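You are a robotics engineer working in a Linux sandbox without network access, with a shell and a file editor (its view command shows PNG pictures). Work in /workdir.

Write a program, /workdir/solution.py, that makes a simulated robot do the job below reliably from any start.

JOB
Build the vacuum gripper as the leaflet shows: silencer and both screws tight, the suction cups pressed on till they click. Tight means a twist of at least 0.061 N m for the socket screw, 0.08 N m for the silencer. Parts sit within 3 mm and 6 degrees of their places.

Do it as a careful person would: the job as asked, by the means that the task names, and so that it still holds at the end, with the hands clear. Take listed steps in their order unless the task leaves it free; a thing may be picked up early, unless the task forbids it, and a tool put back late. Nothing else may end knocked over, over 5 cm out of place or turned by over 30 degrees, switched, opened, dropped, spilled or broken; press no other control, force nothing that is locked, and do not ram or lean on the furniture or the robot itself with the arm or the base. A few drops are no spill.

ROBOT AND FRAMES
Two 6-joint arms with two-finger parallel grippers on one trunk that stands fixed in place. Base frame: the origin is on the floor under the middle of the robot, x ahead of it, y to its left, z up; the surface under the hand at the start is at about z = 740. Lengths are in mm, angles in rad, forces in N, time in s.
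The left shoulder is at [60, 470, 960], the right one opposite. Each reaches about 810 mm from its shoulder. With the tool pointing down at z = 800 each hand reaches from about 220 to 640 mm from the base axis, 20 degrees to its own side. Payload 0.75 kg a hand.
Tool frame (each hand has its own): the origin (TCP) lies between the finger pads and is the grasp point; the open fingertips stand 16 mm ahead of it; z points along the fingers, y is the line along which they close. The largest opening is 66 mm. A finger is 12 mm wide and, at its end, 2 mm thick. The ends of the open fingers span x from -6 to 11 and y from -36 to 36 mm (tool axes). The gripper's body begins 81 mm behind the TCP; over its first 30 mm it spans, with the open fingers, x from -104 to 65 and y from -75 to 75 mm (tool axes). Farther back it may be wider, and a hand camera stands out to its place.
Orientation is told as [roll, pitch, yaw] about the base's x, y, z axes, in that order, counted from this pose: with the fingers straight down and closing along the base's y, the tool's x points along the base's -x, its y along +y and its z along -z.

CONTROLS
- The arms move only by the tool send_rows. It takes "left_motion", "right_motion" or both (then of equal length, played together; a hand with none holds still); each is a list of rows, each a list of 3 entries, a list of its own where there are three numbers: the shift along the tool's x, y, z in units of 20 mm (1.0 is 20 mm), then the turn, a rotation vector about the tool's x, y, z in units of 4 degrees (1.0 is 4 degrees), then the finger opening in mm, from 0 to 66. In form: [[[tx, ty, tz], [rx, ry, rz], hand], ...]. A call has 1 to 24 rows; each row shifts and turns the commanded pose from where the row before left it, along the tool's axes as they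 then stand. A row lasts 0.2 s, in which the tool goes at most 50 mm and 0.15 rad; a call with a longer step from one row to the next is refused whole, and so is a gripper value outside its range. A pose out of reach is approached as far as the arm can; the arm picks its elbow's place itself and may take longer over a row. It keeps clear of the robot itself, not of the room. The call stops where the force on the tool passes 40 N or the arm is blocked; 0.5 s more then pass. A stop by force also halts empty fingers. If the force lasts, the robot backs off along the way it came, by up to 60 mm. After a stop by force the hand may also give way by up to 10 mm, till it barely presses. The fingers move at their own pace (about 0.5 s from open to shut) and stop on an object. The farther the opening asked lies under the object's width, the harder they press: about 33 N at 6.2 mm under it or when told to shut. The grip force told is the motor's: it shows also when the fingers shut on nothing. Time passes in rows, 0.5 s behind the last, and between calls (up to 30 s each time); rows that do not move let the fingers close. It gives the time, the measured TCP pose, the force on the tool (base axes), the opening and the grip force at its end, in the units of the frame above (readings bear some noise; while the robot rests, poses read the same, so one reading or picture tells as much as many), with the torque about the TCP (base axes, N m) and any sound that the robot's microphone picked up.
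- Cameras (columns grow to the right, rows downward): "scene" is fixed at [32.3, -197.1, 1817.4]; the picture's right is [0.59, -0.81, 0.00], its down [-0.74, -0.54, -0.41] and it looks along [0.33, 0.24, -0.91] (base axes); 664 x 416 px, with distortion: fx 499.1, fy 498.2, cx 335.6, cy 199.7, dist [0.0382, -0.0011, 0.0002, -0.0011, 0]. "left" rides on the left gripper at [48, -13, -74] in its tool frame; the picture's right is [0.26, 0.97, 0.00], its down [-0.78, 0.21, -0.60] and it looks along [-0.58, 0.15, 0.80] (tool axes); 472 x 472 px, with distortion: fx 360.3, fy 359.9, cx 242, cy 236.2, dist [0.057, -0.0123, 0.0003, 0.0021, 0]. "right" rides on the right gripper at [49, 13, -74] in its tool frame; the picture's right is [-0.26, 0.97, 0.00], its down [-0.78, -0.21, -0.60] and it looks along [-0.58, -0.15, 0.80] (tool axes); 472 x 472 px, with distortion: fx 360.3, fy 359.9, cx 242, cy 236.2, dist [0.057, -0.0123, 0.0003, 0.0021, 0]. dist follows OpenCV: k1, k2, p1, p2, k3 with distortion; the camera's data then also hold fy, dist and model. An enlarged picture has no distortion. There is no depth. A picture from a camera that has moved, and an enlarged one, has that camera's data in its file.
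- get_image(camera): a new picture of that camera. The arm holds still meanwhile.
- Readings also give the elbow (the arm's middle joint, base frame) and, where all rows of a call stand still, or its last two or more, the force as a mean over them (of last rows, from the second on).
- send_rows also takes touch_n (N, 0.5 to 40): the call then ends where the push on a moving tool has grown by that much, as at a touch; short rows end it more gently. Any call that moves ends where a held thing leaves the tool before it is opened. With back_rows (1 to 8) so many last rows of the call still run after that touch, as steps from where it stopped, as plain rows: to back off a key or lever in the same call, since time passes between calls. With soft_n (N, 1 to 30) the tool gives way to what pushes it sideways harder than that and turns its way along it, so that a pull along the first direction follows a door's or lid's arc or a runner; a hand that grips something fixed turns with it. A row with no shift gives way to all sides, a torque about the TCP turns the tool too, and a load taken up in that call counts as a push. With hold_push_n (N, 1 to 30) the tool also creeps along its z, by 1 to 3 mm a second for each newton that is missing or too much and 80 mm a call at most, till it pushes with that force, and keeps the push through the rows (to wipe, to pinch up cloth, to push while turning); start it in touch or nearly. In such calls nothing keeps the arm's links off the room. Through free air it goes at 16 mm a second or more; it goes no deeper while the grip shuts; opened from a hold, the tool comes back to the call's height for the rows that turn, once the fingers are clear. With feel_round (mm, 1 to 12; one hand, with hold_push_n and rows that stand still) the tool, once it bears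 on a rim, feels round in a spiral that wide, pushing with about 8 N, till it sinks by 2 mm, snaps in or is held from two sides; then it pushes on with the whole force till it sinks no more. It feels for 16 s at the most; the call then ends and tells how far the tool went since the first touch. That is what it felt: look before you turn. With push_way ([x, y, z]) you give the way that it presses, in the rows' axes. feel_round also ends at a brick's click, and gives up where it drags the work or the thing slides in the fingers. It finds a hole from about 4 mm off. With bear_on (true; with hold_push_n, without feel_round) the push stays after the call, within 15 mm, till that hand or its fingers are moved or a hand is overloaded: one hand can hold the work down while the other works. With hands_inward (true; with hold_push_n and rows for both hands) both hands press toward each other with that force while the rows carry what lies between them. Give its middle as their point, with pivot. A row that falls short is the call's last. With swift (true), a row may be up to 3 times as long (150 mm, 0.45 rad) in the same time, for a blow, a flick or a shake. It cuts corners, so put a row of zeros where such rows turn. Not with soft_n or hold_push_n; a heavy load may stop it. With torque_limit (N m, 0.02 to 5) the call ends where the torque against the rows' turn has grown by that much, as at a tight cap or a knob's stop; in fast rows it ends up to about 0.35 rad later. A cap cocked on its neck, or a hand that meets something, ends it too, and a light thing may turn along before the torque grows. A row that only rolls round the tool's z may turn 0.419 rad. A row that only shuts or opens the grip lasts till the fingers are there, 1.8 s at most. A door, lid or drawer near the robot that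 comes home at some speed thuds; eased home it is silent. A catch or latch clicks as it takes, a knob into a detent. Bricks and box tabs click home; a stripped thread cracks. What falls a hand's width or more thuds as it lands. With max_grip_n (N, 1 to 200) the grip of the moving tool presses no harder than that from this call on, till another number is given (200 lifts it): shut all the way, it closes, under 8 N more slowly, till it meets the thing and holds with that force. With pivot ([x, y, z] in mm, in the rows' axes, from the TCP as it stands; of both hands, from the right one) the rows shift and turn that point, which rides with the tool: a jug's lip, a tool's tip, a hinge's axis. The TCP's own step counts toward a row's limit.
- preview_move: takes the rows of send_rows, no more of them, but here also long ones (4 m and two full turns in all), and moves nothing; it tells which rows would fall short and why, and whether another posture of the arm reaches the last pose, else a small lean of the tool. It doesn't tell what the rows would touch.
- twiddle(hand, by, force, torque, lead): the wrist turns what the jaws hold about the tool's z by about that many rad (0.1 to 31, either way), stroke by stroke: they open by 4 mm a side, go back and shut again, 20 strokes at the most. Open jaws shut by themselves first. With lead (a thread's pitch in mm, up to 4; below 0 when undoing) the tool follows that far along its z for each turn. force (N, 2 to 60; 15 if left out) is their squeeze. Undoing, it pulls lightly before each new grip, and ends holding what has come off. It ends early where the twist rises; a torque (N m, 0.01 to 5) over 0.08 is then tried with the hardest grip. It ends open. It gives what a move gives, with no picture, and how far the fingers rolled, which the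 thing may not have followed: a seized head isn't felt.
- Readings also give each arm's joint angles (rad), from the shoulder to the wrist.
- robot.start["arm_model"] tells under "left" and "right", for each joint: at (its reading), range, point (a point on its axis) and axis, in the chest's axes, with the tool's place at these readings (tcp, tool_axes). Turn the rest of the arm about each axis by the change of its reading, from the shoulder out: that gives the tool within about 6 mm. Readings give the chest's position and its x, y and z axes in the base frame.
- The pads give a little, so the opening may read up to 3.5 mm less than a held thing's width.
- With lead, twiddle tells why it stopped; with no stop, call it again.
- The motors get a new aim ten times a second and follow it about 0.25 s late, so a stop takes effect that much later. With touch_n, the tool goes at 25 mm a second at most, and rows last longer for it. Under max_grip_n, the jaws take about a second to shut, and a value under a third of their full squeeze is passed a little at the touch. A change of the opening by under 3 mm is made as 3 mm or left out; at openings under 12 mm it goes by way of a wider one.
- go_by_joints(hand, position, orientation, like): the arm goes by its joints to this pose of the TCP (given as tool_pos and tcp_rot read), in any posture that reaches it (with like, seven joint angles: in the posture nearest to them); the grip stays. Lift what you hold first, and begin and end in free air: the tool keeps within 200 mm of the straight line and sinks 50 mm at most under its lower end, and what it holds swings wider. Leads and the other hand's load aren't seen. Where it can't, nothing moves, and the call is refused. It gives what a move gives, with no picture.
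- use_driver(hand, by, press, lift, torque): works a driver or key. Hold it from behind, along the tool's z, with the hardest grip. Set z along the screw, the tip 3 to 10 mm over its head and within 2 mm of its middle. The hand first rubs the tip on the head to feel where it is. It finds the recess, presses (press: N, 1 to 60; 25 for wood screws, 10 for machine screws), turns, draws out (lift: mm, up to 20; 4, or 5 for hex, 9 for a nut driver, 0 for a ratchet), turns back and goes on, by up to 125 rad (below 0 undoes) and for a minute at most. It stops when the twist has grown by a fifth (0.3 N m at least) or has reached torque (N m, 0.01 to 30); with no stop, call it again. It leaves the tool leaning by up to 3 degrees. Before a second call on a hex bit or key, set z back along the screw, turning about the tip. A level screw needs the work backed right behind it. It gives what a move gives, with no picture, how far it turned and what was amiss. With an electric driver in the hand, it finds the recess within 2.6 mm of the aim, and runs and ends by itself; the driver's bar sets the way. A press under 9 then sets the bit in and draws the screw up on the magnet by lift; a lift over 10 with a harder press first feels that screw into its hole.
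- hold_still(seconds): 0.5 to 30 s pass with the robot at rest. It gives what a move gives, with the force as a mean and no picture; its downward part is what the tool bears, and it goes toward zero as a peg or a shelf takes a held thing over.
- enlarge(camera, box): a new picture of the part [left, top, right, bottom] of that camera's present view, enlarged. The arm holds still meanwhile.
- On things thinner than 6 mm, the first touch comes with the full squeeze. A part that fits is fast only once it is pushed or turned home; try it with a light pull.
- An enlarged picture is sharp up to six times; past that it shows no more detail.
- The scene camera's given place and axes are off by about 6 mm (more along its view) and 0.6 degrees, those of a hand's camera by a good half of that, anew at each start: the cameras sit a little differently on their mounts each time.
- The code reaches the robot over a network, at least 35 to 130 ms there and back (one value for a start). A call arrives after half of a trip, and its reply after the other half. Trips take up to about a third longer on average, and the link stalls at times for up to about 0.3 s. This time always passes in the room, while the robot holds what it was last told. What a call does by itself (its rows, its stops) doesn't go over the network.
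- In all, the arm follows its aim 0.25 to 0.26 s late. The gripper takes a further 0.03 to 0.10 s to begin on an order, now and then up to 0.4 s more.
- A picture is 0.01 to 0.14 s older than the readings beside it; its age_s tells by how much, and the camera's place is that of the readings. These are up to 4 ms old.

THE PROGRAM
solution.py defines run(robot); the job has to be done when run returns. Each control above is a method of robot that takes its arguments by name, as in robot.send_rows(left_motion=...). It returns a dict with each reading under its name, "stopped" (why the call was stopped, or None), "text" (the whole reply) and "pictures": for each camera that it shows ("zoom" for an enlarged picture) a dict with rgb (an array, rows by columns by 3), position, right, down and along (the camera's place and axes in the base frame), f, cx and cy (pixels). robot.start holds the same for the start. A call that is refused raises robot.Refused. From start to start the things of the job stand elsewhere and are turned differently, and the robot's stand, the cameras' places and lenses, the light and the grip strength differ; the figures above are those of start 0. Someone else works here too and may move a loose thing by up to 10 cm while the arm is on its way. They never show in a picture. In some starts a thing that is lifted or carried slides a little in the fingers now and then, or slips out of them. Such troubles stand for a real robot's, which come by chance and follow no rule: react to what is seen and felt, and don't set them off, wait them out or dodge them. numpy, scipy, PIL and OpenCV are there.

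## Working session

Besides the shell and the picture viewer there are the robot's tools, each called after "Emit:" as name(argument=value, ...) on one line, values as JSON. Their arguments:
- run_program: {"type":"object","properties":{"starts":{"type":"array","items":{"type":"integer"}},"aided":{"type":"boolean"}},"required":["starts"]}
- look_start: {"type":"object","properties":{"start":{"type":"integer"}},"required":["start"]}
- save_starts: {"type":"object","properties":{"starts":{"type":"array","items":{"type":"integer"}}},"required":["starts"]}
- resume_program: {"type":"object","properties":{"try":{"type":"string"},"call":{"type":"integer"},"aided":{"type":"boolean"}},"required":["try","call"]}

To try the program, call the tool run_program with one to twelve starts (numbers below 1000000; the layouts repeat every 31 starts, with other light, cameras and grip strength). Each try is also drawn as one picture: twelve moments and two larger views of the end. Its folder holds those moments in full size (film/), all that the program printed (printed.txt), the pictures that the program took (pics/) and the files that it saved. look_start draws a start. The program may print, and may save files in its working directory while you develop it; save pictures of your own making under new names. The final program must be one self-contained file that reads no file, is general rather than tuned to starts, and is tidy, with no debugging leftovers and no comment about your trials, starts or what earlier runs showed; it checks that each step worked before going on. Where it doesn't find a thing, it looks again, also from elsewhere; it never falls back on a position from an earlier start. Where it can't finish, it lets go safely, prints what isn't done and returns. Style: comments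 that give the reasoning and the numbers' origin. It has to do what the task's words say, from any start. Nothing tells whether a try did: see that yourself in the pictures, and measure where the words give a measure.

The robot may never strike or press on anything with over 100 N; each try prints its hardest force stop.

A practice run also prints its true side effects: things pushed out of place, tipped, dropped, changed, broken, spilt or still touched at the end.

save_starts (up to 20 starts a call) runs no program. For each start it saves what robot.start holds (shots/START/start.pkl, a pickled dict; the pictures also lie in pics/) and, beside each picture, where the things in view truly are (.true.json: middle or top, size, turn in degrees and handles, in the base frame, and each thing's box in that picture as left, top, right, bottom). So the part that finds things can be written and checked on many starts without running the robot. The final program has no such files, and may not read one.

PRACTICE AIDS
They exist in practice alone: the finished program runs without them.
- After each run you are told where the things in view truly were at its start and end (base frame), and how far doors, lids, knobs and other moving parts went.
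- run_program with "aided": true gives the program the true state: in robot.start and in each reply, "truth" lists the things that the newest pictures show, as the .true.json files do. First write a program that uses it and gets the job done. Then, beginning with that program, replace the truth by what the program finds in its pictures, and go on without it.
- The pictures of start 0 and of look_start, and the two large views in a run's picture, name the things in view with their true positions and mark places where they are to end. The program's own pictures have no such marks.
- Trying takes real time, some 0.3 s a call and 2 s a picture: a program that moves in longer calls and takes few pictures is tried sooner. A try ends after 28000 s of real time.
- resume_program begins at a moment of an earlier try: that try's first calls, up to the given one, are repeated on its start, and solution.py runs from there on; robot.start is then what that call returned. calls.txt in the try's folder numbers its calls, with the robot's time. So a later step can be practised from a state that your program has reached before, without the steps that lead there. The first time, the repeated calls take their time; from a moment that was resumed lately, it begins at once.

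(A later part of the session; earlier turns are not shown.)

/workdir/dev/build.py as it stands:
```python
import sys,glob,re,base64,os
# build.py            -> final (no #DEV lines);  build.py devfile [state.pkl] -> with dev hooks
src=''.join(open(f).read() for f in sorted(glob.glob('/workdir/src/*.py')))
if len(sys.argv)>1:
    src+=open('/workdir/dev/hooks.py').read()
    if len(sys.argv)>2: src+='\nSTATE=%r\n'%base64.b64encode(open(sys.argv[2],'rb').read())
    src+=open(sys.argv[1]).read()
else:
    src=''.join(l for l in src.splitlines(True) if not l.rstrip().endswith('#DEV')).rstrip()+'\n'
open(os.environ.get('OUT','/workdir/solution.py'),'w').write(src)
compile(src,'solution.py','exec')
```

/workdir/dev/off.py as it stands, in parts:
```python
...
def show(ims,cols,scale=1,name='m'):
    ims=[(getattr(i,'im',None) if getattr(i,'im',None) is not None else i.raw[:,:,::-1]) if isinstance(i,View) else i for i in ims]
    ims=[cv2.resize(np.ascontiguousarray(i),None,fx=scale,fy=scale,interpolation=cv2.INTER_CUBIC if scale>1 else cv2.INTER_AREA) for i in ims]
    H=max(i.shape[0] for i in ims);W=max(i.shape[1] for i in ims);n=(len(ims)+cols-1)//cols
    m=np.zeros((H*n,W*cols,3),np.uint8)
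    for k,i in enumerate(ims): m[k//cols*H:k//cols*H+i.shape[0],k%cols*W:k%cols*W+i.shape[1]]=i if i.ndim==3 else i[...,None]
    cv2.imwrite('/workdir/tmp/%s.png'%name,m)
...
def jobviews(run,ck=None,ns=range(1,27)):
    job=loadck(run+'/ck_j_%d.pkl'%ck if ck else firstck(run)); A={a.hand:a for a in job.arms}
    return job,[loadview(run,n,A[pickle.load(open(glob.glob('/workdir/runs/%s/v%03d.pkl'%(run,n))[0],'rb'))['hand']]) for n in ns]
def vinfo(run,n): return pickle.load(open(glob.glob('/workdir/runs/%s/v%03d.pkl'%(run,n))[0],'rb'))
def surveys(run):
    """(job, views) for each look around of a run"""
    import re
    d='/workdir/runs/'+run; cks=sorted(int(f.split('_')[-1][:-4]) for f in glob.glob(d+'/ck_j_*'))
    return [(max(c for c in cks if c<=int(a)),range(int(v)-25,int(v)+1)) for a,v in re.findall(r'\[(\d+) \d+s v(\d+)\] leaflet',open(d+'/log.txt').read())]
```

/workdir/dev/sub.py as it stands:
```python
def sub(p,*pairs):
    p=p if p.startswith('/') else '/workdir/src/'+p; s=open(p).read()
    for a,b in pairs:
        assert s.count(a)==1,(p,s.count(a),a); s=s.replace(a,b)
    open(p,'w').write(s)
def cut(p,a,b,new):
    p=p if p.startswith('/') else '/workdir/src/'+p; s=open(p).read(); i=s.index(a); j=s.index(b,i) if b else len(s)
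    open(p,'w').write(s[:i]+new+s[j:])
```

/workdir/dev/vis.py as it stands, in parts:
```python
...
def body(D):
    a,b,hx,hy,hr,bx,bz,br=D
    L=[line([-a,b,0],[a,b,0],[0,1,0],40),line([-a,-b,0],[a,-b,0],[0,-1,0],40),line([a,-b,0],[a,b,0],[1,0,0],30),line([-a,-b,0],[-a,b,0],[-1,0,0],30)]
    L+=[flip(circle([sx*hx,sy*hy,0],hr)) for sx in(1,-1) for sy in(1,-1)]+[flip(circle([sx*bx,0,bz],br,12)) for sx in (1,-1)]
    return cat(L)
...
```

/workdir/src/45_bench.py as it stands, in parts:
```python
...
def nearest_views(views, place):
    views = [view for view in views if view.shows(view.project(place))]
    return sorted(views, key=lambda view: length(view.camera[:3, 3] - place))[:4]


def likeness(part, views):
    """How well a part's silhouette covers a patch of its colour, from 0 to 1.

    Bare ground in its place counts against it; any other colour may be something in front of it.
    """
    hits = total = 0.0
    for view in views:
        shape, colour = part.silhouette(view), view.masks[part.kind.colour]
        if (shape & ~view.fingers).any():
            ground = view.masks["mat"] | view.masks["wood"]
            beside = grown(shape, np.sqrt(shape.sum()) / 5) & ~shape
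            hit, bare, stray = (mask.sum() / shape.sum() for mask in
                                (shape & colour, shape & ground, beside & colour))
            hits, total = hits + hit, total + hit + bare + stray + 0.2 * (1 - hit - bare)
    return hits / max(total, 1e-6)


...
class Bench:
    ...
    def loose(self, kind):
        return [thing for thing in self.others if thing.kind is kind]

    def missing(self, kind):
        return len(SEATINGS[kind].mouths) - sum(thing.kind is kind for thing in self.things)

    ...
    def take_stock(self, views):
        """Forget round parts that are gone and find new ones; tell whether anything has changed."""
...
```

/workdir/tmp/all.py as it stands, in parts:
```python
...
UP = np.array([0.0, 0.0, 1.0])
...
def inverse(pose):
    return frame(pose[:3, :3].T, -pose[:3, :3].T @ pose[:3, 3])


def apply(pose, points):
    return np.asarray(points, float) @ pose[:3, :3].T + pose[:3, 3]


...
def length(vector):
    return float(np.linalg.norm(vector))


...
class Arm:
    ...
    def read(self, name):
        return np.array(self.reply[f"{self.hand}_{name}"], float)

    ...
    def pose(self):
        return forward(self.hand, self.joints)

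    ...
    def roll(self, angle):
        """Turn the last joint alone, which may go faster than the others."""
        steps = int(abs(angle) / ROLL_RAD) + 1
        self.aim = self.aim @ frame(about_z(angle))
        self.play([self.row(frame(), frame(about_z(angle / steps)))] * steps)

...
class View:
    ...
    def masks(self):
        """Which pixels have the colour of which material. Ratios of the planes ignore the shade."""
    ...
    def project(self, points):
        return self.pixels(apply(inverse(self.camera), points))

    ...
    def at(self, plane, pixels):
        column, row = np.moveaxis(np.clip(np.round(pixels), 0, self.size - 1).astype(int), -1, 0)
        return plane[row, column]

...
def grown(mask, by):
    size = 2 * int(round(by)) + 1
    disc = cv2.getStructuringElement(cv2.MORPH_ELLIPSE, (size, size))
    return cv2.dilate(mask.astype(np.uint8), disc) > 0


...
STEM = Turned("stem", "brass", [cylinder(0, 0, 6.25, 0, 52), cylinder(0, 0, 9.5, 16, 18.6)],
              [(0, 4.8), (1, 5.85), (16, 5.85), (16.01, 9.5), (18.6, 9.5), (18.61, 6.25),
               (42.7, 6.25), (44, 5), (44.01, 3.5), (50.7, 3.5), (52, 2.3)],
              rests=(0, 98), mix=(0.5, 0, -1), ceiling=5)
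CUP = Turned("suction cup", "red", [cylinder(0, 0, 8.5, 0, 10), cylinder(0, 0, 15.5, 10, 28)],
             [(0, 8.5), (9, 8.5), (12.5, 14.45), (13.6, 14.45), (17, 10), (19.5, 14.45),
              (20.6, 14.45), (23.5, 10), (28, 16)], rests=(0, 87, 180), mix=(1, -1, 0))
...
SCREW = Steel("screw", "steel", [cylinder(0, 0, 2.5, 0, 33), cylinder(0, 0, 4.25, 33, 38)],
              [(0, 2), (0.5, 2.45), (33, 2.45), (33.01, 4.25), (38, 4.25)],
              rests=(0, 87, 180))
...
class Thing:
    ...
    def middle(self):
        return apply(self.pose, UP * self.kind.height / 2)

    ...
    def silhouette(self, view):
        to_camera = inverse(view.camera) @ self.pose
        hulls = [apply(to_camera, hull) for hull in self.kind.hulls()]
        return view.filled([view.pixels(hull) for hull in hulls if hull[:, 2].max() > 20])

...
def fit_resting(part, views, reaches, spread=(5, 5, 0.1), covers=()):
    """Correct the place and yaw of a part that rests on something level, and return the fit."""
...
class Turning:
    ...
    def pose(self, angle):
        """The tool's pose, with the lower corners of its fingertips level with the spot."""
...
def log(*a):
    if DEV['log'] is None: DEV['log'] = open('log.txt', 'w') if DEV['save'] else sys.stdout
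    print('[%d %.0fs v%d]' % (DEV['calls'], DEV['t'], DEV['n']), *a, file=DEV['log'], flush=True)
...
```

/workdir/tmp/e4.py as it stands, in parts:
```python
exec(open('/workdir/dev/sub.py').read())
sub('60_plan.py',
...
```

View /workdir/tmp/m.png

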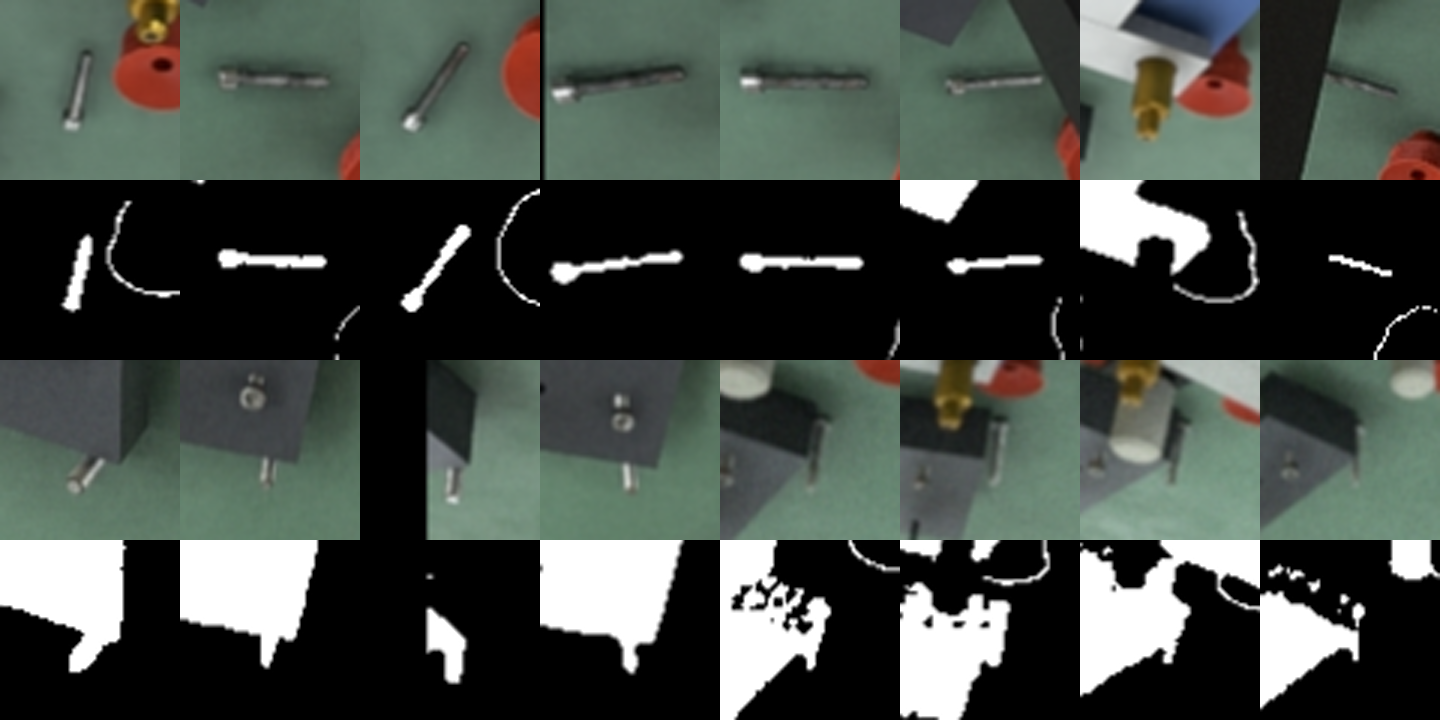

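```bash
cd /workdir; python3 - <<'E'
import re,glob,collections
for f in sorted(glob.glob('runs/03[1-3]*/log.txt')):
    C=collections.defaultdict(dict)
    for l in open(f):
        m=re.match(r'\[(\d+) .*candidate screw \[(.*)\] (\S+) (\S+)',l)
        if m:
            p=tuple(round(float(x)/20)*20 for x in m[2].split()); C[m[1]][p]=max(C[m[1]].get(p,0),round(float(m[4]),2))
    for c,d in C.items(): print(f[5:17],c,len(d),sorted(((s,p) for p,s in d.items()),reverse=True)[:4])
E
```

```text
032_start123 409 3 [(0.62, (520, 180, 740)), (0.52, (560, 120, 740)), (0.37, (440, 140, 740))]
032_start123 464 35 [(0.69, (440, 140, 740)), (0.5, (900, -560, 740)), (0.43, (640, -560, 740)), (0.43, (420, 140, 740))]
033_start124 499 12 [(0.46, (360, -160, 820)), (0.4, (360, -100, 740)), (0.39, (400, -180, 760)), (0.36, (400, -200, 760))]
033_start126 504 21 [(0.42, (720, 120, 740)), (0.39, (240, -220, 740)), (0.38, (400, -100, 760)), (0.38, (240, 120, 760))]
033_start129 480 19 [(0.58, (520, -20, 740)), (0.46, (400, 80, 820)), (0.45, (840, -40, 740)), (0.4, (520, -40, 740))]
033_start129 483 1 [(0.32, (520, -40, 740))]
033_start129 538 24 [(0.55, (520, -20, 740)), (0.48, (520, -40, 740)), (0.45, (840, 640, 740)), (0.45, (400, 80, 820))]
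033_start129 602 17 [(0.59, (520, -20, 740)), (0.47, (400, 80, 820)), (0.46, (820, 360, 740)), (0.45, (840, -40, 740))]
033_start129 667 19 [(0.6, (520, -20, 740)), (0.51, (520, -40, 740)), (0.47, (400, 80, 820)), (0.44, (240, -100, 760))]
033_start129 747 27 [(0.58, (520, -20, 740)), (0.5, (820, 640, 740)), (0.47, (400, 80, 820)), (0.42, (400, 140, 740))]
033_start129 807 19 [(0.6, (520, -20, 740)), (0.57, (520, -40, 740)), (0.47, (400, 80, 820)), (0.45, (240, -100, 760))]
033_start129 874 19 [(0.58, (520, -20, 740)), (0.46, (400, 80, 820)), (0.41, (840, -60, 740)), (0.41, (400, 140, 740))]
033_start129 942 24 [(0.56, (520, -20, 740)), (0.47, (400, 80, 820)), (0.4, (820, 360, 740)), (0.39, (520, -40, 740))]
033_start132 487 15 [(0.36, (420, -100, 740)), (0.34, (400, 60, 760)), (0.34, (400, -120, 760)), (0.33, (380, -80, 760))]
033_start133 716 26 [(0.52, (820, -700, 740)), (0.46, (580, -240, 760)), (0.45, (460, 0, 740)), (0.43, (740, 160, 740))]
033_start133 795 26 [(0.49, (840, 700, 740)), (0.49, (840, -700, 740)), (0.46, (580, -240, 760)), (0.45, (460, 0, 740))]
033_start133 858 20 [(0.46, (460, 0, 740)), (0.44, (620, -700, 740)), (0.42, (640, -700, 740)), (0.42, (300, -120, 740))]
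033_start133 923 29 [(0.47, (460, 0, 740)), (0.47, (300, -580, 740)), (0.45, (300, 600, 740)), (0.44, (580, -240, 760))]
033_start133 987 24 [(0.46, (460, 0, 740)), (0.44, (740, 160, 740)), (0.44, (580, -240, 760)), (0.39, (520, -80, 760))]
```

```bash
cd /workdir; cat > tmp/e.py <<'E'
exec(open('/workdir/dev/sub.py').read())
sub('45_bench.py',
('''        if (shape & ~view.fingers).any():
''','''        if (shape & ~view.fingers).any():
            # The pictures disagree by a pixel or two, which is much for a thin part.
            pixels = np.argwhere(shape)[:, ::-1]
            shift = max(itertools.product((0, -1, 1, -2, 2), repeat=2),
                        key=lambda shift: view.at(colour, pixels + shift).sum())
            shape = np.roll(shape, shift, (1, 0))
'''))
E
python3 tmp/e.py; cat > tmp/t45.py <<'E'
exec(open('/workdir/dev/off.py').read())
trace_fit=lambda *a:None
L={}
def log(*a):
    if a[0]=='  candidate':
        p=tuple((np.round(a[2]/10)*10).astype(int).tolist()); L[p]=max(L.get(p,(0,)),(round(float(a[4]),2),round(float(a[3]),1)))
C=[('029_start30',1),('030_start37',1),('032_start123',1),('033_start129',-1),('033_start129',-2),('033_start133',-1),('033_start133',-5),('033_start124',-1)]
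for run,i in C[int(sys.argv[1])::2]:
    job,V=jobviews(run,*surveys(run)[i]); b=job.bench; b.others=[t for t in b.others if t.kind is not SCREW or t.middle[2]>760]
    if b.missing(SCREW)<=0: (b.others.remove(b.loose(SCREW)[-1]) if b.loose(SCREW) else b.fitted.remove([p for p in b.fitted if p.kind is SCREW][0]))
    L.clear(); t=time.time(); b.take_stock(V)
    print(run,'%.0fs'%(time.time()-t),len(L),sorted(((s,p) for p,s in L.items()),reverse=True)[:5])
E
OMP_NUM_THREADS=1 python3 tmp/t45.py 0 > tmp/a.txt & OMP_NUM_THREADS=1 python3 tmp/t45.py 1; wait; cat tmp/a.txt
```

```text
030_start37 9s 16 [((0.8, 1.0), (530, -40, 760)), ((0.35, 0.1), (400, -110, 740)), ((0.35, 0.1), (350, -50, 740)), ((0.33, 1.0), (410, 10, 760)), ((0.33, 1.0), (390, 10, 760))]
033_start129 17s 27 [((0.6, 0.1), (520, -30, 740)), ((0.51, 0.1), (520, -20, 740)), ((0.48, 1.0), (390, 80, 820)), ((0.43, 0.1), (810, 360, 740)), ((0.43, 0.1), (530, -40, 740))]
033_start133 15s 31 [((0.51, 0.1), (450, -10, 740)), ((0.51, 0.1), (300, 270, 740)), ((0.48, 0.1), (450, 0, 740)), ((0.47, 0.1), (300, -120, 740)), ((0.45, -1.0), (580, -240, 760))]
033_start124 7s 13 [((0.48, 1.0), (350, -160, 820)), ((0.41, 0.1), (350, -90, 740)), ((0.4, 0.1), (350, -100, 740)), ((0.4, -1.0), (390, -170, 760)), ((0.39, 0.1), (350, -110, 740))]
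029_start30 29s 47 [((0.65, 0.1), (490, 80, 740)), ((0.58, 0.1), (500, 80, 740)), ((0.53, 0.1), (510, 150, 740)), ((0.5, 0.1), (880, -550, 740)), ((0.48, 0.1), (490, 90, 740))]
032_start123 26s 46 [((0.63, 0.1), (440, 140, 740)), ((0.58, 0.1), (430, 140, 740)), ((0.51, 0.1), (900, -550, 740)), ((0.47, 0.1), (510, 150, 740)), ((0.46, 0.1), (640, -550, 740))]
033_start129 13s 22 [((0.61, 0.1), (520, -30, 740)), ((0.55, 0.1), (520, -20, 740)), ((0.48, 1.0), (390, 80, 820)), ((0.43, 0.1), (530, -40, 740)), ((0.42, 0.1), (840, -50, 740))]
033_start133 15s 29 [((0.52, 0.1), (830, -700, 740)), ((0.5, 0.1), (450, 0, 740)), ((0.48, -1.0), (580, -240, 760)), ((0.47, 0.1), (450, -10, 740)), ((0.43, 0.1), (300, 590, 740))]
```

```bash
cd /workdir; cat > tmp/e.py <<'E'
exec(open('/workdir/dev/sub.py').read())
cut('45_bench.py','            # The pictures disagree by a pixel','            ground = view.masks["mat"] | view.masks["wood"]','')
E
python3 tmp/e.py; cat > tmp/t46.py <<'E'
exec(open('/workdir/dev/off.py').read())
trace_fit=lambda *a:None
def log(*a): pass
_r=Bench.recognise; F=[]
def rec(self,*a):
    r=_r(self,*a); F.append(r); return r
Bench.recognise=rec
C=[('029_start30',1),('032_start123',1),('033_start129',-1),('033_start133',-1)]
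for run,i in C[int(sys.argv[1])::2]:
    job,V=jobviews(run,*surveys(run)[i]); b=job.bench; b.others=[t for t in b.others if t.kind is not SCREW or t.middle[2]>760]
    if b.missing(SCREW)<=0: (b.others.remove(b.loose(SCREW)[-1]) if b.loose(SCREW) else b.fitted.remove([p for p in b.fitted if p.kind is SCREW][0]))
    F.clear(); b.take_stock(V); print(run); seen=[]
    for s,p in sorted(F,key=lambda f:-f[0]):
        if any(length(p.middle-q)<25 for q in seen) or len(seen)>3: continue
        seen.append(p.middle); W=nearest_views(V,p.middle); o=[]
        for v in W:
            shape,colour=p.silhouette(v),v.masks['steel']; g=v.masks['mat']|v.masks['wood']; be=grown(shape,np.sqrt(shape.sum())/5)&~shape
            o.append('/'.join('%.2f'%(m.sum()/shape.sum()) for m in (shape&colour,shape&g,be&colour)))
        print('  %.2f'%s,p.middle.round(),'share %.2f'%fit_resting(Thing(SCREW,p.pose),W,(3,1.5)).share,*o)
E
OMP_NUM_THREADS=1 python3 tmp/t46.py 0 > tmp/a.txt & OMP_NUM_THREADS=1 python3 tmp/t46.py 1; wait; cat tmp/a.txt
```

```text
032_start123
  0.69 [435. 141. 743.] share 0.42 0.49/0.47/0.04 0.77/0.19/0.00 0.43/0.45/0.05 0.46/0.44/0.01
  0.50 [ 896. -551.  744.] share 0.24 0.94/0.01/0.75 0.57/0.30/0.34 0.86/0.03/0.84 0.70/0.24/0.73
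  0.43 [ 635. -552.  743.] share 0.25 0.51/0.03/0.15 0.91/0.04/0.62 0.52/0.41/0.65 0.76/0.00/0.61
  0.40 [505. 149. 744.] share 0.19 0.00/0.00/0.26 0.50/0.08/0.13 0.59/0.05/0.55 0.91/0.03/0.46
033_start133
  0.46 [453.  -6. 744.] share 0.27 0.38/0.04/0.09 0.56/0.01/0.21 0.21/0.09/0.09 0.21/0.14/0.08
  0.44 [ 581. -236.  759.] share 0.20 0.89/0.06/0.29 0.86/0.06/0.48 0.41/0.31/0.15 0.89/0.08/0.88
  0.39 [513. -85. 759.] share 0.17 0.86/0.00/0.77 0.84/0.14/0.46 0.47/0.00/0.56 1.00/0.00/1.08
  0.39 [296. 264. 743.] share 0.26 0.70/0.15/0.72 0.51/0.04/0.43 0.36/0.09/0.27
029_start30
  0.74 [495.  81. 743.] share 0.38 0.59/0.22/0.04 0.79/0.17/0.00 0.58/0.34/0.01 0.63/0.26/0.00
  0.51 [ 878. -552.  744.] share 0.38 0.95/0.00/0.74 0.81/0.17/0.37 0.88/0.05/0.83 1.00/0.00/0.97
  0.42 [505. 151. 744.] share 0.27 0.02/0.00/0.38 0.62/0.06/0.17 0.56/0.04/0.46 0.52/0.08/0.16
  0.39 [535. 137. 743.] share 0.17 0.00/0.00/0.00 0.78/0.00/0.65 0.00/0.00/0.00 0.41/0.07/0.57
033_start129
  0.56 [521. -28. 743.] share 0.52 0.61/0.32/0.06 0.49/0.40/0.00 0.47/0.40/0.00 0.51/0.36/0.00
  0.47 [391.  77. 820.] share 0.28 0.60/0.01/0.23 0.59/0.00/0.63 0.46/0.00/0.28 0.65/0.01/0.52
  0.40 [811. 363. 743.] share 0.22 0.88/0.00/0.92 0.99/0.01/0.70 0.76/0.20/1.06 1.00/0.00/1.40
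  0.38 [458.  54. 744.] share 0.12 0.73/0.04/0.69 0.95/0.00/0.78 1.00/0.00/1.04 0.21/0.63/0.18
```

```bash
cd /workdir; cat > tmp/e.py <<'E'
exec(open('/workdir/dev/sub.py').read())
sub('45_bench.py',('''            ground = view.masks["mat"] | view.masks["wood"]
''','''            ground = (view.masks["mat"] | view.masks["wood"]) & ~grown(colour, 1)  # edges are blurred
'''))
E
python3 tmp/e.py; OMP_NUM_THREADS=1 python3 tmp/t45.py 0 > tmp/a.txt & OMP_NUM_THREADS=1 python3 tmp/t45.py 1; wait; cat tmp/a.txt
```

```text
030_start37 2s 4 [((0.83, 1.0), (530, -40, 760)), ((0.33, 1.0), (410, 10, 760)), ((0.33, 0.1), (410, -120, 740)), ((0.32, 1.0), (400, -150, 760))]
033_start129 17s 28 [((0.63, 0.1), (520, -30, 740)), ((0.48, 1.0), (390, 80, 820)), ((0.42, 0.1), (530, -40, 740)), ((0.4, 0.1), (810, 360, 740)), ((0.39, 0.1), (460, 50, 740))]
033_start133 15s 31 [((0.47, 0.1), (450, -10, 740)), ((0.46, 0.1), (450, 0, 740)), ((0.45, -1.0), (580, -240, 760)), ((0.39, 0.1), (750, 160, 740)), ((0.39, 0.1), (300, 260, 740))]
033_start124 6s 13 [((0.47, 1.0), (350, -160, 820)), ((0.4, 0.1), (350, -90, 740)), ((0.39, -1.0), (390, -170, 760)), ((0.37, 0.1), (350, -110, 740)), ((0.36, -1.0), (400, -200, 760))]
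029_start30 31s 48 [((0.8, 0.1), (490, 80, 740)), ((0.63, 0.1), (500, 80, 740)), ((0.53, 0.1), (880, -550, 740)), ((0.49, 0.1), (490, 90, 740)), ((0.42, 0.1), (510, 150, 740))]
032_start123 28s 45 [((0.76, 0.1), (440, 140, 740)), ((0.7, 0.1), (430, 140, 740)), ((0.51, 0.1), (900, -550, 740)), ((0.44, 0.1), (640, -550, 740)), ((0.41, 0.1), (510, 150, 740))]
033_start129 13s 23 [((0.67, 0.1), (520, -30, 740)), ((0.49, 0.1), (520, -20, 740)), ((0.46, 1.0), (390, 80, 820)), ((0.42, 0.1), (840, -50, 740)), ((0.41, 0.1), (530, -40, 740))]
033_start133 13s 29 [((0.53, 0.1), (830, -700, 740)), ((0.49, -1.0), (580, -240, 760)), ((0.46, 0.1), (450, 0, 740)), ((0.43, 0.1), (740, 160, 740)), ((0.42, 0.1), (450, -20, 740))]
```

```bash
cd /workdir; cat > tmp/t47.py <<'E'
exec(open('/workdir/dev/off.py').read())
run='033_start127'; job,V=jobviews(run,*surveys(run)[-1]); b=job.bench
for p in b.loose(STEM):
    print(p.middle,'in body axes foot',apply(inverse(b.body.pose),p.pose[:3,3]),'tip',apply(inverse(b.body.pose)@p.pose,UP*52))
print(b.body.pose[:3,3])
W=nearest_views(V,p.middle); ims=[]
for v in W:
    c=v.project(p.middle); ims.append(cv2.warpAffine(v.raw[:,:,::-1],np.float32([[1,0,80-c[0]],[0,1,80-c[1]]]),(160,160)))
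show(ims,4,2)
E
OMP_NUM_THREADS=1 python3 tmp/t47.py
```

```text
[356.37 -71.2  748.54] in body axes foot [-81.86  26.22 -49.35] tip [-74.67 -24.77 -56.58]
[ 355.89 -149.47  801.5 ]
```

View /workdir/tmp/m.png

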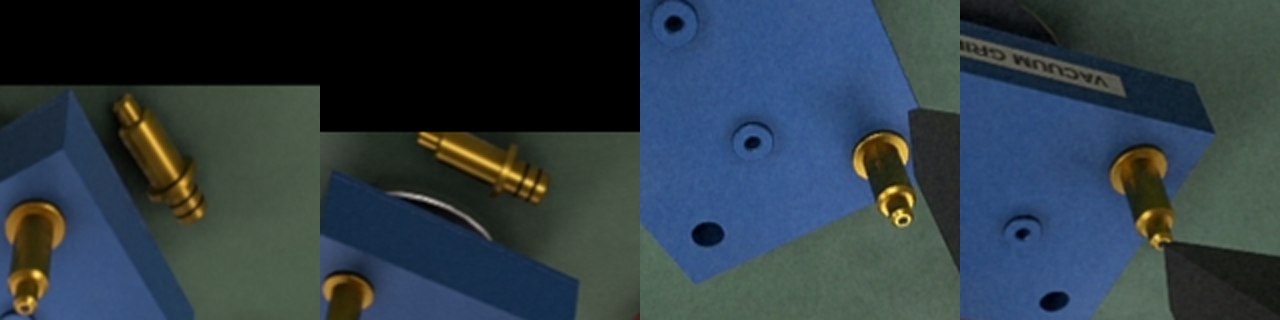

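```bash
cd /workdir; for f in runs/0{28,29,30,31,32,33}*/log.txt; do n=$(grep -c "TROUBLE.*\(been moved\|not where\)" $f); [ $n -gt 0 ] && echo ${f:5:12} $n $(grep -B12 -m1 "TROUBLE.*\(been moved\|not where\)" $f | grep "MOVE\|candidate" | tail -2 | sed 's/^\[[^]]*\]//' | cut -c1-52); done; ls -d runs/0{28,29,30,31,32,33}*/ | wc -l; python3 - <<'E'
exec(open('/workdir/dev/off.py').read())
run='033_start128'; job,V=jobviews(run,*surveys(run)[-1]); b=job.bench; print(b.body.pose[:3,3],[p.middle for p in b.loose(CUP)])
print({tuple(t['centre']) for v in V for t in vinfo(run,v.n)['truth'] if t['name']=='suction cup'})
E
grep "MOVE\|TROUBLE" runs/033_start128/log.txt | cut -c1-110
```

```text
029_start12/ 2 MOVE suction cup right [ 482. -237. 754.] -> [460. candidate suction cup [ 511.09 -270.11 753.97] 1
029_start13/ 1 MOVE suction cup right [ 618. -266. 754.] -> [459.
029_start17/ 2 MOVE suction cup left [356. 27. 754.] -> [484. 48 candidate suction cup [350.13 82.26 754.01] 1.0
029_start19/ 2 MOVE stem left [523. 209. 766.] -> [471. 6. 812.]
029_start2/l 2 MOVE suction cup right [ 363. -494. 754.] -> [ 411 candidate suction cup [ 434.48 -500.9 755.23] 0
029_start30/ 1 candidate screw [553.13 120.9 743.54] 0.05233595 candidate screw [691.64 379.91 743.52] 0.05233595
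030_start37/ 1 candidate screw [ 764.95 -168.82 743.52] 0.05233 MOVE screw right [ 482. -340. 763.] -> [398. -29.
030_start61/ 1 MOVE suction cup left [437. -36. 754.] -> [583. 202
031_start106 1 MOVE suction cup right [ 559. -176. 754.] -> [527. candidate suction cup [ 622.09 -198.83 755.24] 0
031_start109 1 MOVE suction cup right [ 417. -255. 754.] -> [ 533 candidate suction cup [ 477.73 -257.33 755.26] 0
031_start111 1 MOVE suction cup right [ 502. -171. 754.] -> [ 359
032_start112 1 MOVE suction cup left [310. 58. 754.] -> [403. 109
032_start123 1 candidate screw [526.32 173.48 743.53] 0.05233595 candidate screw [564.54 112.33 743.53] 0.05233595
033_start128 1 MOVE suction cup right [ 381. -229. 754.] -> [ 518
033_start129 2 MOVE screw left [471. -85. 763.] -> [441. 172. 804. candidate screw [528.72 -41.68 743.51] 0.05233595
033_start133 2 candidate suction cup [ 493.98 -156.54 753.6 ] 1 MOVE keeper left [562. 86. 744.] -> [498. 1. 808
72
[551.9 -52.4 801.5] []
{(511.0, 2.0, 844.0), (625.0, -36.0, 754.0), (579.0, -102.0, 844.0), (511.0, -102.0, 844.0)}
[57 81s v26] MOVE suction cup right [659. -92. 754.] -> [390.   0. 754.] RELAY w 31 cost 6.0 pick 37/583 [ 0.2
[68 130s v28] TROUBLE injected drop
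[125 209s v54] MOVE silencer right [ 488. -427.  760.] -> [ 552. -164.  808.]  w 19 cost 0.2 pick 8/406 [-0.1 
[133 243s v56] TROUBLE injected drop
[190 319s v82] MOVE silencer right [ 489. -429.  760.] -> [ 552. -164.  808.]  w 19 cost 0.2 pick 16/400 [ 0.4
[294 470s v90] MOVE stem left [578. 346. 766.] -> [586.  -0. 812.]  w 12.5 cost 2.4 pick 40/544 [ 0.7  1.3 -2.
[321 515s v95] MOVE stem right [409. -63. 766.] -> [ 586. -104.  812.]  w 12.5 cost 1.1 pick 24/475 [-0.5  0.6
[348 555s v100] MOVE stem right [426.  59. 766.] -> [518.  -0. 812.]  w 12.5 cost 1.1 pick 32/547 [ 0.4  0.6 -
[377 593s v105] MOVE stem right [ 491. -167.  766.] -> [ 518. -104.  812.]  w 12.5 cost 0.6 pick 16/473 [-0.  
[402 625s v110] MOVE keeper left [666. 104. 756.] -> [552. -52. 808.]  w 26 cost 6.1 pick 40/541 [-0.4  0.4  0
[412 642s v112] TROUBLE injected drop
[469 719s v138] MOVE keeper left [664. 104. 756.] -> [552. -52. 808.]  w 26 cost 6.3 pick 32/557 [-0.2  0.6 -2
[495 767s v143] MOVE screw right [ 610. -335.  763.] -> [552. -28. 804.]  w 8.5 cost 3.9 pick 32/491 [-0.7  0.
[517 805s v147] MOVE screw right [ 619. -366.  763.] -> [552. -76. 804.]  w 8.5 cost 3.4 pick 24/507 [-0.4  0.
[1080 1718s v163] MOVE suction cup right [ 560. -214.  754.] -> [518.  -0. 844.]  w 30 cost 1.1 pick 32/503 [ 
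[1104 1754s v168] MOVE suction cup right [ 629. -208.  754.] -> [ 586. -104.  844.]  w 30 cost 0.9 pick 32/539
[1129 1790s v173] MOVE suction cup right [ 381. -229.  754.] -> [ 518. -104.  844.]  w 30 cost 0.7 pick 16/387
[1132 1798s v175] TROUBLE something has been moved
[1187 1873s v201] MOVE suction cup right [ 443. -210.  755.] -> [ 518. -104.  844.]  w 30 cost 3.0 pick 15/411
[1281 2010s v234] TROUBLE no suction cup is to be seen
[1335 2090s v260] TROUBLE no suction cup is to be seen
[1389 2171s v286] TROUBLE no suction cup is to be seen
[1443 2248s v312] TROUBLE no suction cup is to be seen
```

```bash
cd /workdir; cat src/10_base.py src/35_body.py src/75_tighten.py; python3 dev/build.py; awk 'length>104{print FILENAME":"FNR": "length": "$0}' solution.py
```

```text
"""Builds the vacuum gripper of the leaflet: silencer, four stems, keeper, two screws, four cups.

Poses are 4 x 4 matrices in the base frame; lengths are in mm and angles in rad.
"""
import contextlib
import functools
import itertools

import cv2
import numpy as np
from scipy import ndimage
from scipy.optimize import least_squares, linear_sum_assignment
from scipy.spatial.transform import Rotation

# ---------------------------------------------------------------------------------------------
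# Geometry
# ---------------------------------------------------------------------------------------------

UP = np.array([0.0, 0.0, 1.0])
TOOL_DOWN = np.diag([-1.0, 1.0, -1.0])  # the tool's axes at roll = pitch = yaw = 0


class Trouble(Exception):
    """A step did not work; whoever catches it looks again, tries anew or gives up."""


def first(pair):
    return pair[0]


def frame(turn=None, place=(0, 0, 0)):
    pose = np.eye(4)
    if turn is not None:
        pose[:3, :3] = turn
    pose[:3, 3] = place
    return pose


def inverse(pose):
    return frame(pose[:3, :3].T, -pose[:3, :3].T @ pose[:3, 3])


def apply(pose, points):
    return np.asarray(points, float) @ pose[:3, :3].T + pose[:3, 3]


def shifted(pose, by):
    return frame(pose[:3, :3], pose[:3, 3] + by)


def raised(pose, height):
    return shifted(pose, UP * height)


def turn_by(vector):
    return cv2.Rodrigues(np.asarray(vector, float))[0]


def turn_vector(turn):
    return Rotation.from_matrix(turn).as_rotvec()


def nudged(pose, step):
    """The pose after a small shift (step[:3]) and turn (step[3:]) in its own axes."""
    return pose @ frame(turn_by(step[3:]), step[:3])


def about_y(angle):
    c, s = np.cos(angle), np.sin(angle)
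    return np.array([[c, 0, s], [0, 1.0, 0], [-s, 0, c]])


def about_z(angle):
    c, s = np.cos(angle), np.sin(angle)
    return np.array([[c, -s, 0], [s, c, 0], [0, 0, 1.0]])


def length(vector):
    return float(np.linalg.norm(vector))


def unit(vectors):
    vectors = np.asarray(vectors, float)
    return vectors / np.maximum(np.linalg.norm(vectors, axis=-1, keepdims=True), 1e-9)


def angle_between(a, b):
    return float(np.arccos(np.clip(unit(a) @ unit(b), -1, 1)))


def bearing(vector):
    return float(np.arctan2(vector[1], vector[0]))


def turn_onto(a, b):
    """The shortest turn that takes direction a to direction b."""
    return turn_by(unit(np.cross(a, b)) * angle_between(a, b))


def between(a, b, share):
    """The pose that share of the way along the straight line from pose a to pose b."""
    turn = a[:3, :3] @ turn_by(share * turn_vector(a[:3, :3].T @ b[:3, :3]))
    return frame(turn, a[:3, 3] + share * (b[:3, 3] - a[:3, 3]))


def tool_turn(heading, tilt):
    """Tool axes with a level closing line and the fingers leaning by tilt toward heading."""
    return about_z(heading) @ about_y(-tilt) @ TOOL_DOWN


# ---------------------------------------------------------------------------------------------
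# Arm kinematics. The lengths and ranges are those of robot.start["arm_model"]; its third joint
# has no range and is left out.
# ---------------------------------------------------------------------------------------------

SIDE = {"left": 1.0, "right": -1.0}
UPPER_ARM, ELBOW_CRANK, FOREARM, HAND = 305.85, 0.196, 300.0, 199.7
# The ranges less a margin for the readings' errors. The wrist stays bent to one side, since its
# two roll joints would flip over on the way to the other.
JOINT_LOW = np.array([-2.9, -1.7, 0.15, -2.85, 0.25, -2.85])
JOINT_HIGH = np.array([2.9, 1.2, 3.0, 2.85, 2.05, 2.85])


def shoulder(hand):
    return np.array([60.0, 470.0 * SIDE[hand], 960.0])


def chain(hand, q):
    """The tool's pose, and a point on and the direction of each joint's axis."""
    mirror = -SIDE[hand]
    waist = about_z(mirror * q[0])
    start = shoulder(hand)
    elbow = start + waist @ about_y(q[1] + ELBOW_CRANK)[:, 2] * UPPER_ARM
    forearm = waist @ about_y(q[1] + q[2]) @ about_z(mirror * q[3])
    wrist = elbow + forearm[:, 2] * FOREARM
    tool = forearm @ about_y(q[4]) @ about_z(mirror * q[5])
    points = np.array([start, start, elbow, wrist, wrist, wrist])
    axes = np.array([mirror * UP, waist[:, 1], waist[:, 1], mirror * forearm[:, 2],
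                     forearm[:, 1], mirror * tool[:, 2]])
    return frame(tool, wrist + tool[:, 2] * HAND), points, axes


def forward(hand, q):
    return chain(hand, q)[0]


def levers(hand, q):
    """How far the TCP goes for each rad of each joint (3 x 6)."""
    pose, points, axes = chain(hand, q)
    return np.cross(axes, pose[:3, 3] - points).T


def stretch(hand, pose):
    """The distance from the shoulder to the wrist."""
    return length(pose[:3, 3] - pose[:3, 2] * HAND - shoulder(hand))


def backward(hand, pose):
    """The elbow-up joint angles for a tool pose; one out of reach gives the stretched arm."""
    mirror = -SIDE[hand]
    wrist = pose[:3, 3] - pose[:3, 2] * HAND - shoulder(hand)
    span = min(length(wrist), UPPER_ARM + FOREARM - 0.5)
    slope = np.arctan2(length(wrist[:2]), wrist[2])
    upper = slope - np.arccos((UPPER_ARM**2 + span**2 - FOREARM**2) / (2 * UPPER_ARM * span))
    fore = slope + np.arccos((FOREARM**2 + span**2 - UPPER_ARM**2) / (2 * FOREARM * span))
    rest = (about_z(bearing(wrist)) @ about_y(fore)).T @ pose[:3, :3]
    return np.array([mirror * bearing(wrist), upper - ELBOW_CRANK, fore - upper + ELBOW_CRANK,
                     mirror * np.arctan2(rest[1, 2], rest[0, 2]),
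                     np.arccos(np.clip(rest[2, 2], -1, 1)),
                     mirror * np.arctan2(rest[2, 1], -rest[2, 0])])


# ---------------------------------------------------------------------------------------------
# The body, and calibrating the arms on it. Its axes: origin in the middle of its top, x toward
# the black ejector, z up. Sizes here and below were measured on the parts.
# ---------------------------------------------------------------------------------------------

TABLE = 740.0
BODY_TOP = TABLE + 61.5
BODY_HALF = (72.0, 52.0)
STEM_HOLES = np.array([(52, 34, 0), (-52, 34, 0), (52, -34, 0), (-52, -34, 0)], float)
SCREW_HOLES = np.array([(24, 0, 3), (-24, 0, 3)], float)  # the tops of the two bosses
PORT = np.array([112.0, 0.0, -10.0])                      # the silencer's thread in the ejector


def rectangle_edges(half_x, half_y, z=0.0, spacing=3.5):
    edges = []
    for s in (1, -1):
        edges += [straight_edge((-half_x, s * half_y, z), (half_x, s * half_y, z), (0, s, 0),
                                int(2 * half_x / spacing)),
                  straight_edge((s * half_x, -half_y, z), (s * half_x, half_y, z), (s, 0, 0),
                                int(2 * half_y / spacing))]
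    return edges


BODY_EDGES = np.concatenate(rectangle_edges(*BODY_HALF)
                            + [round_edge(hole, 6.0, 24, hole=True) for hole in STEM_HOLES]
                            + [round_edge(hole, 2.35, 12, hole=True) for hole in SCREW_HOLES])


def blueness(view):
    red, green, blue = view.colours()
    return blue - (red + green) / 2


def fit_body(view, guess, reaches, spread=(15, 0.1), hidden=None):
    """The fit of the body's top in a picture, and the body's pose in the camera's axes."""
    plane, start = blueness(view), inverse(view.camera) @ guess
    hidden = grown(view.fingers if hidden is None else view.fingers | hidden, 3)
    fit = Fit(lambda x: [(view, plane, hidden, nudged(start, x))], lambda _: BODY_EDGES,
              np.repeat(spread, 3), reaches)
    return fit, nudged(start, fit.x)


def spot_body(view):
    """Find the body with no idea of where it is: a blue top of its size, with its holes."""
    red, green, blue = view.colours(1.2)
    is_blue = (blue > 1.5 * red + 8) & (blue > 1.15 * green)
    count, labels, stats, _ = cv2.connectedComponentsWithStats(is_blue.astype(np.uint8))
    for label in 1 + np.argsort(-stats[1:count, cv2.CC_STAT_AREA])[:2]:
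        patch = labels == label
        top = patch & (blue > 0.72 * np.percentile(blue[patch], 70))  # its sides lie in the shade
        if top.sum() < 2000:
            continue
        spots = view.on_level(np.argwhere(top)[:, ::-1], BODY_TOP)
        middle, sides, degrees = cv2.minAreaRect(spots[:, :2].astype(np.float32))
        if not (115 < max(sides) < 180 and 80 < min(sides) < 135):
            continue
        for quarter in ((0, 1) if sides[0] > sides[1] else (1, 0)):
            guess = frame(about_z(np.radians(degrees + 90 * quarter)), (*middle, BODY_TOP))
            fit, pose = fit_body(view, guess, (9, 9, 6, 4, 2, 1))
            if fit.share > 0.75 and fit.count > 170:
                return fit, pose
    return None


class Calibration:
    """Finds the body's place, and each arm's joint offsets and camera mount, from sightings.

    The readings are off by an angle at each joint that stays the same through a run. Every
    picture of the fixed body tells the camera's true pose, so a few of them give these angles.
    """

    # The likely sizes of the six joint offsets, of the mount's shift and of its turn.
    SPREAD = np.array([0.02, 0.012, 0.012, 0.06, 0.04, 0.06, 3, 3, 3, 0.004, 0.004, 0.004])

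    def __init__(self, arms, body):
        self.arms, self.body = arms, body
        self.x = np.r_[body[:2, 3], bearing(body[:3, 0]), np.zeros(12 * len(arms))]
        self.sightings, self.fingertips = [], {}

    def add(self, view, fit, in_camera):
        # The top looks the same after half a turn.
        if (view.camera @ in_camera)[:3, 0] @ self.body[:3, 0] < 0:
            in_camera = in_camera @ frame(about_z(np.pi))
        # However sharp the edges, lens and arm are only known to about two parts in a thousand.
        floor = np.diag(np.repeat([0.002 * length(in_camera[:3, 3]), 0.002], 3) ** 2)
        weight = np.linalg.cholesky(np.linalg.inv(fit.covariance + floor)).T
        self.sightings.append((view.arm, view.reading, inverse(in_camera), weight))

    def adopt(self, x):
        self.body = frame(about_z(x[2]), (x[0], x[1], BODY_TOP))
        for arm, own in zip(self.arms, x[3:].reshape(-1, 12) * self.SPREAD):
            arm.offsets, arm.mount = own[:6], nudged(arm.given_mount, own[6:])

    def misses(self, x):
        self.adopt(x)
        misses = [x[3:]]
        for arm, reading, camera_in_body, weight in self.sightings:
            camera = forward(arm.hand, reading + arm.offsets) @ arm.mount
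            error = camera_in_body @ inverse(camera) @ self.body
            small_turn = (error[2, 1], error[0, 2], error[1, 0])
            misses.append(weight @ np.r_[error[:3, 3], small_turn])
        for arm, seen in self.fingertips.items():
            misses.append((apply(inverse(arm.mount), (0, 0, TIP)) - seen) / (0.3, 0.3, 0.5))
        return np.concatenate(misses)

    def solve(self):
        self.x = least_squares(self.misses, self.x, loss="soft_l1", f_scale=3.0, x_scale="jac",
                               max_nfev=25, ftol=1e-4).x
        self.adopt(self.x)
        trace_calibration(self)  #DEV


# ---------------------------------------------------------------------------------------------
# Tightening with the fingers, as the leaflet shows no tool
# ---------------------------------------------------------------------------------------------


class Thread:
    """A threaded part: how far it screws in and by how many turns, its head's width, how high
    above its foot the fingertips go, and the twist in N m that it is to bear."""

    def __init__(self, depth, turns, width, tips, twist):
        self.depth, self.turns, self.width, self.tips, self.twist = depth, turns, width, tips, twist


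THREADS = {SILENCER: Thread(3.0, 3, 19, 32, 0.08), SCREW: Thread(4.8, 6, 8.5, 33, 0.061)}


class Turning:
    """A way for a hand to turn a part, in strokes from -half to +half, clockwise from above.

    An upright hand only rolls. One that has to lean in order to reach would climb off the head that
    way, so the whole arm swings it round the part's axis.
    """

    def __init__(self, arm, part, lean, half):
        self.arm, self.thread, self.lean, self.half = arm, THREADS[part.kind], lean, half
        self.rolls = lean < 0.07
        self.opening = self.thread.width + 7
        self.spot = apply(part.pose, UP * (self.thread.tips - self.thread.depth))
        self.angle = 0.0

    def pose(self, angle):
        """The tool's pose, with the lower corners of its fingertips level with the spot."""
        heading = bearing(self.spot - shoulder(self.arm.hand))
        if self.rolls:
            turn, x = tool_turn(heading, self.lean) @ about_z(angle), 0.5
        else:
            turn, x = tool_turn(heading - angle, self.lean), min(PAD_X + 8 * self.lean, TIP_X[1] - 2)
        return frame(turn, self.spot + UP * (TIP_X[1] - x) * np.sin(self.lean) - turn @ (x, 0, TIP))

    def cost(self, things):
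        """Fewer strokes and less lean are better."""
        poses = [self.pose(angle) for angle in np.linspace(-self.half, self.half, 7)]
        cost = max(posture_cost(self.arm.hand, pose) for pose in poses)
        if np.isfinite(cost):
            cost += max(crowding(gaps(self.arm, pose, hand_points(self.opening), things)) for pose in poses)
        return cost + 8 * self.lean + 3 / self.half

    def take_hold(self, angle):
        """Let go, turn back to that angle and grip; tell whether the part is between the fingers."""
        arm, tool = self.arm, self.pose(angle)
        arm.set_grip(self.opening)
        if self.rolls:
            arm.roll(turn_vector(arm.pose[:3, :3].T @ tool[:3, :3])[2])
        else:
            arm.press(hover(arm, tool, 0.9), 1.5)
        for _ in range(3):
            miss = apply(arm.pose, UP * TIP) - apply(tool, UP * TIP)
            if length(miss[:2]) < 2.4 and abs(miss[2]) < 0.2 * self.thread.width:
                break
            arm.press(hover(arm, tool, 0.9), 1.5)
            if self.rolls:
                arm.relax()
        arm.set_grip(0)
        self.angle = angle
        log('  took', apply(inverse(tool), apply(arm.pose, UP * TIP)) - UP * TIP, arm.opening)  #DEV
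        return self.holds

    @property
    def holds(self):
        return 0.6 * self.thread.width < self.arm.opening < self.thread.width + 3

    def turn(self, by):
        """Turn on with the fingers shut, and return the twist at the end."""
        if self.rolls:
            self.arm.roll(by)
        else:
            angles = self.angle + np.linspace(0, by, int(by / 0.13) + 2)[1:]
            self.arm.follow([backward(self.arm.hand, self.pose(angle)) for angle in angles], force=2.0)
        self.angle += by
        return self.arm.twist / np.cos(self.lean)

    def stroke(self, steps, is_loose):
        """Take a new hold and turn by these angles: the twist after each, or None if the hold failed."""
        with contextlib.suppress(Stopped):
            if self.take_hold(-sum(steps) / 2):
                if is_loose:
                    self.arm.press(self.arm.pose, 3)  # or the wandering hand might lift it out
                twists = np.array([self.turn(step) for step in steps])
                if is_loose:
                    self.arm.relax()
                if self.holds:
                    return twists
        self.arm.set_grip(self.opening)
        self.arm.line(raised(self.arm.pose, 8))
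        return None


def tighten(arms, bench, part):
    """Turn a part stroke by stroke until the fingers slip on it with more than the asked twist."""
    things = [thing for thing in bench.besides(part) if thing.kind is not KEEPER or part.kind is SILENCER]
    ways = [Turning(arm, part, lean, half) for arm in arms for lean in np.arange(0, 0.75, 0.02)
            for half in ((1.2, 0.6) if lean < 0.07 else (0.65, 0.45))]
    cost, turning = min(((way.cost(things), way) for way in ways), key=first)
    if np.isinf(cost):
        raise Trouble(f"the {part.kind.name} is out of reach")
    arm, thread = turning.arm, turning.thread
    log('tighten', arm.hand, 'lean %.2f half %.2f cost %.1f' % (turning.lean, turning.half, cost))  #DEV
    park(arm.other, bench)
    arm.grip = turning.opening
    travel(arm, bench, backed(turning.pose(0), 35))
    turning.spot += seeming_shift(bench, arm.look())
    arm.line(raised(turning.pose(0), 8))

    turns, proof, missed = 0.0, 0.0, 0
    while proof < 1:
        # The twist on a slipping head waxes and wanes every eighth of a turn, so once the part
        # ought to be home, each stroke spans that in small steps.
        is_test = turns > thread.turns
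        steps = [0.1] * 9 if is_test else [2 * turning.half]
        twists = turning.stroke(steps, is_loose=turning.rolls and turns < 0.7)
        missed = missed + 1 if twists is None else 0
        if missed > 3 and turns == 0:
            bench.fitted.remove(part)
            raise Trouble(f"the {part.kind.name} is not in its hole")
        if missed > 3 or turns > thread.turns + 3:
            raise Trouble(f"the {part.kind.name} does not get tight")
        if twists is not None:
            turns += sum(steps) / (2 * np.pi)
            # A reading is off by about 0.02 N m, so the three highest are taken together. Two
            # strokes well over the asked twist will do, or eight that are just over it.
            share = is_test * np.sort(twists)[-3:].mean() / thread.twist
            proof += 1 / 2 if share > 1.4 else 1 / 8 if share > 1 else 0
        trace_stroke(turning, part, turns, twists, 0)  #DEV
    arm.set_grip(turning.opening)
    arm.line(backed(arm.pose, 35))
    part.pose = raised(part.pose, -thread.depth)


solution.py:277: 106:                 if length((wanted - self.aim)[:3, 3]) > 12 or abs(wanted - self.aim)[:3, :3].max() > 0.08:
solution.py:580: 105:                 self.x -= spread * np.linalg.solve(normal, slopes.T * weights @ misses + self.x / spread)
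solution.py:1041: 112:         scores = agreement(views, kind.colour, places[:, None] + points @ turns.inv().as_matrix(), ()) @ weights
solution.py:1044: 105:         shifts, swings = chance.normal(0, step, (2, len(best), 3)) * chance.uniform(0, 1, (len(best), 1))
solution.py:1157: 105:             block.pose = max(ends, key=lambda end: likeness(Thing(DRIVER, end @ DRIVER_IN_BLOCK), views))
solution.py:1242: 105:                 if on_mat and distance < 600 and 0.2 < size * (distance / view.f) ** 2 / side_area < 2.5:
solution.py:1319: 105:     arm.white_balance = (np.array([0.76, 1.0, 0.84]) / np.exp(np.median(greenish, 0))).astype(np.float32)
solution.py:1438: 105:     return [Grasp(UP * height, 0, tilt, width, depth=2.5, aside=3, room=7, cost=5 * abs(lean), lean=lean)
solution.py:1553: 107:         """Choose anew among some goals, the first ones first, with the part as it now sits in the hand."""
solution.py:1569: 107:     for place in sorted(places, key=lambda place: length(place[:2] - bench.body.pose[:2, 3] * (0.8, 0.5))):
solution.py:1570: 109:         if place[0] > 250 and len(chosen) < count and all(length(place - other) > apart for other in chosen):
solution.py:1704: 111:         room = min(gaps(arm, forward(arm.hand, q), points, bench.things).min() for q in np.linspace(*ends, 25))
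solution.py:1808: 113:         rival, pose = max(map(swivelled, np.linspace(-1.6, 1.6, 17) * (0.35 if kind is SCREW else 1)), key=merit)
solution.py:1917: 108:             if "snap" in arm.sounds if clicks else sunk > depth - (0.12 * depth + 0.5 if is_stuck else 0.5):
solution.py:2034: 108:             cost += max(crowding(gaps(self.arm, pose, hand_points(self.opening), things)) for pose in poses)
solution.py:2071: 105:         """Take a new hold and turn by these angles: the twist after each, or None if the hold failed."""
solution.py:2088: 106:     things = [thing for thing in bench.besides(part) if thing.kind is not KEEPER or part.kind is SILENCER]
```

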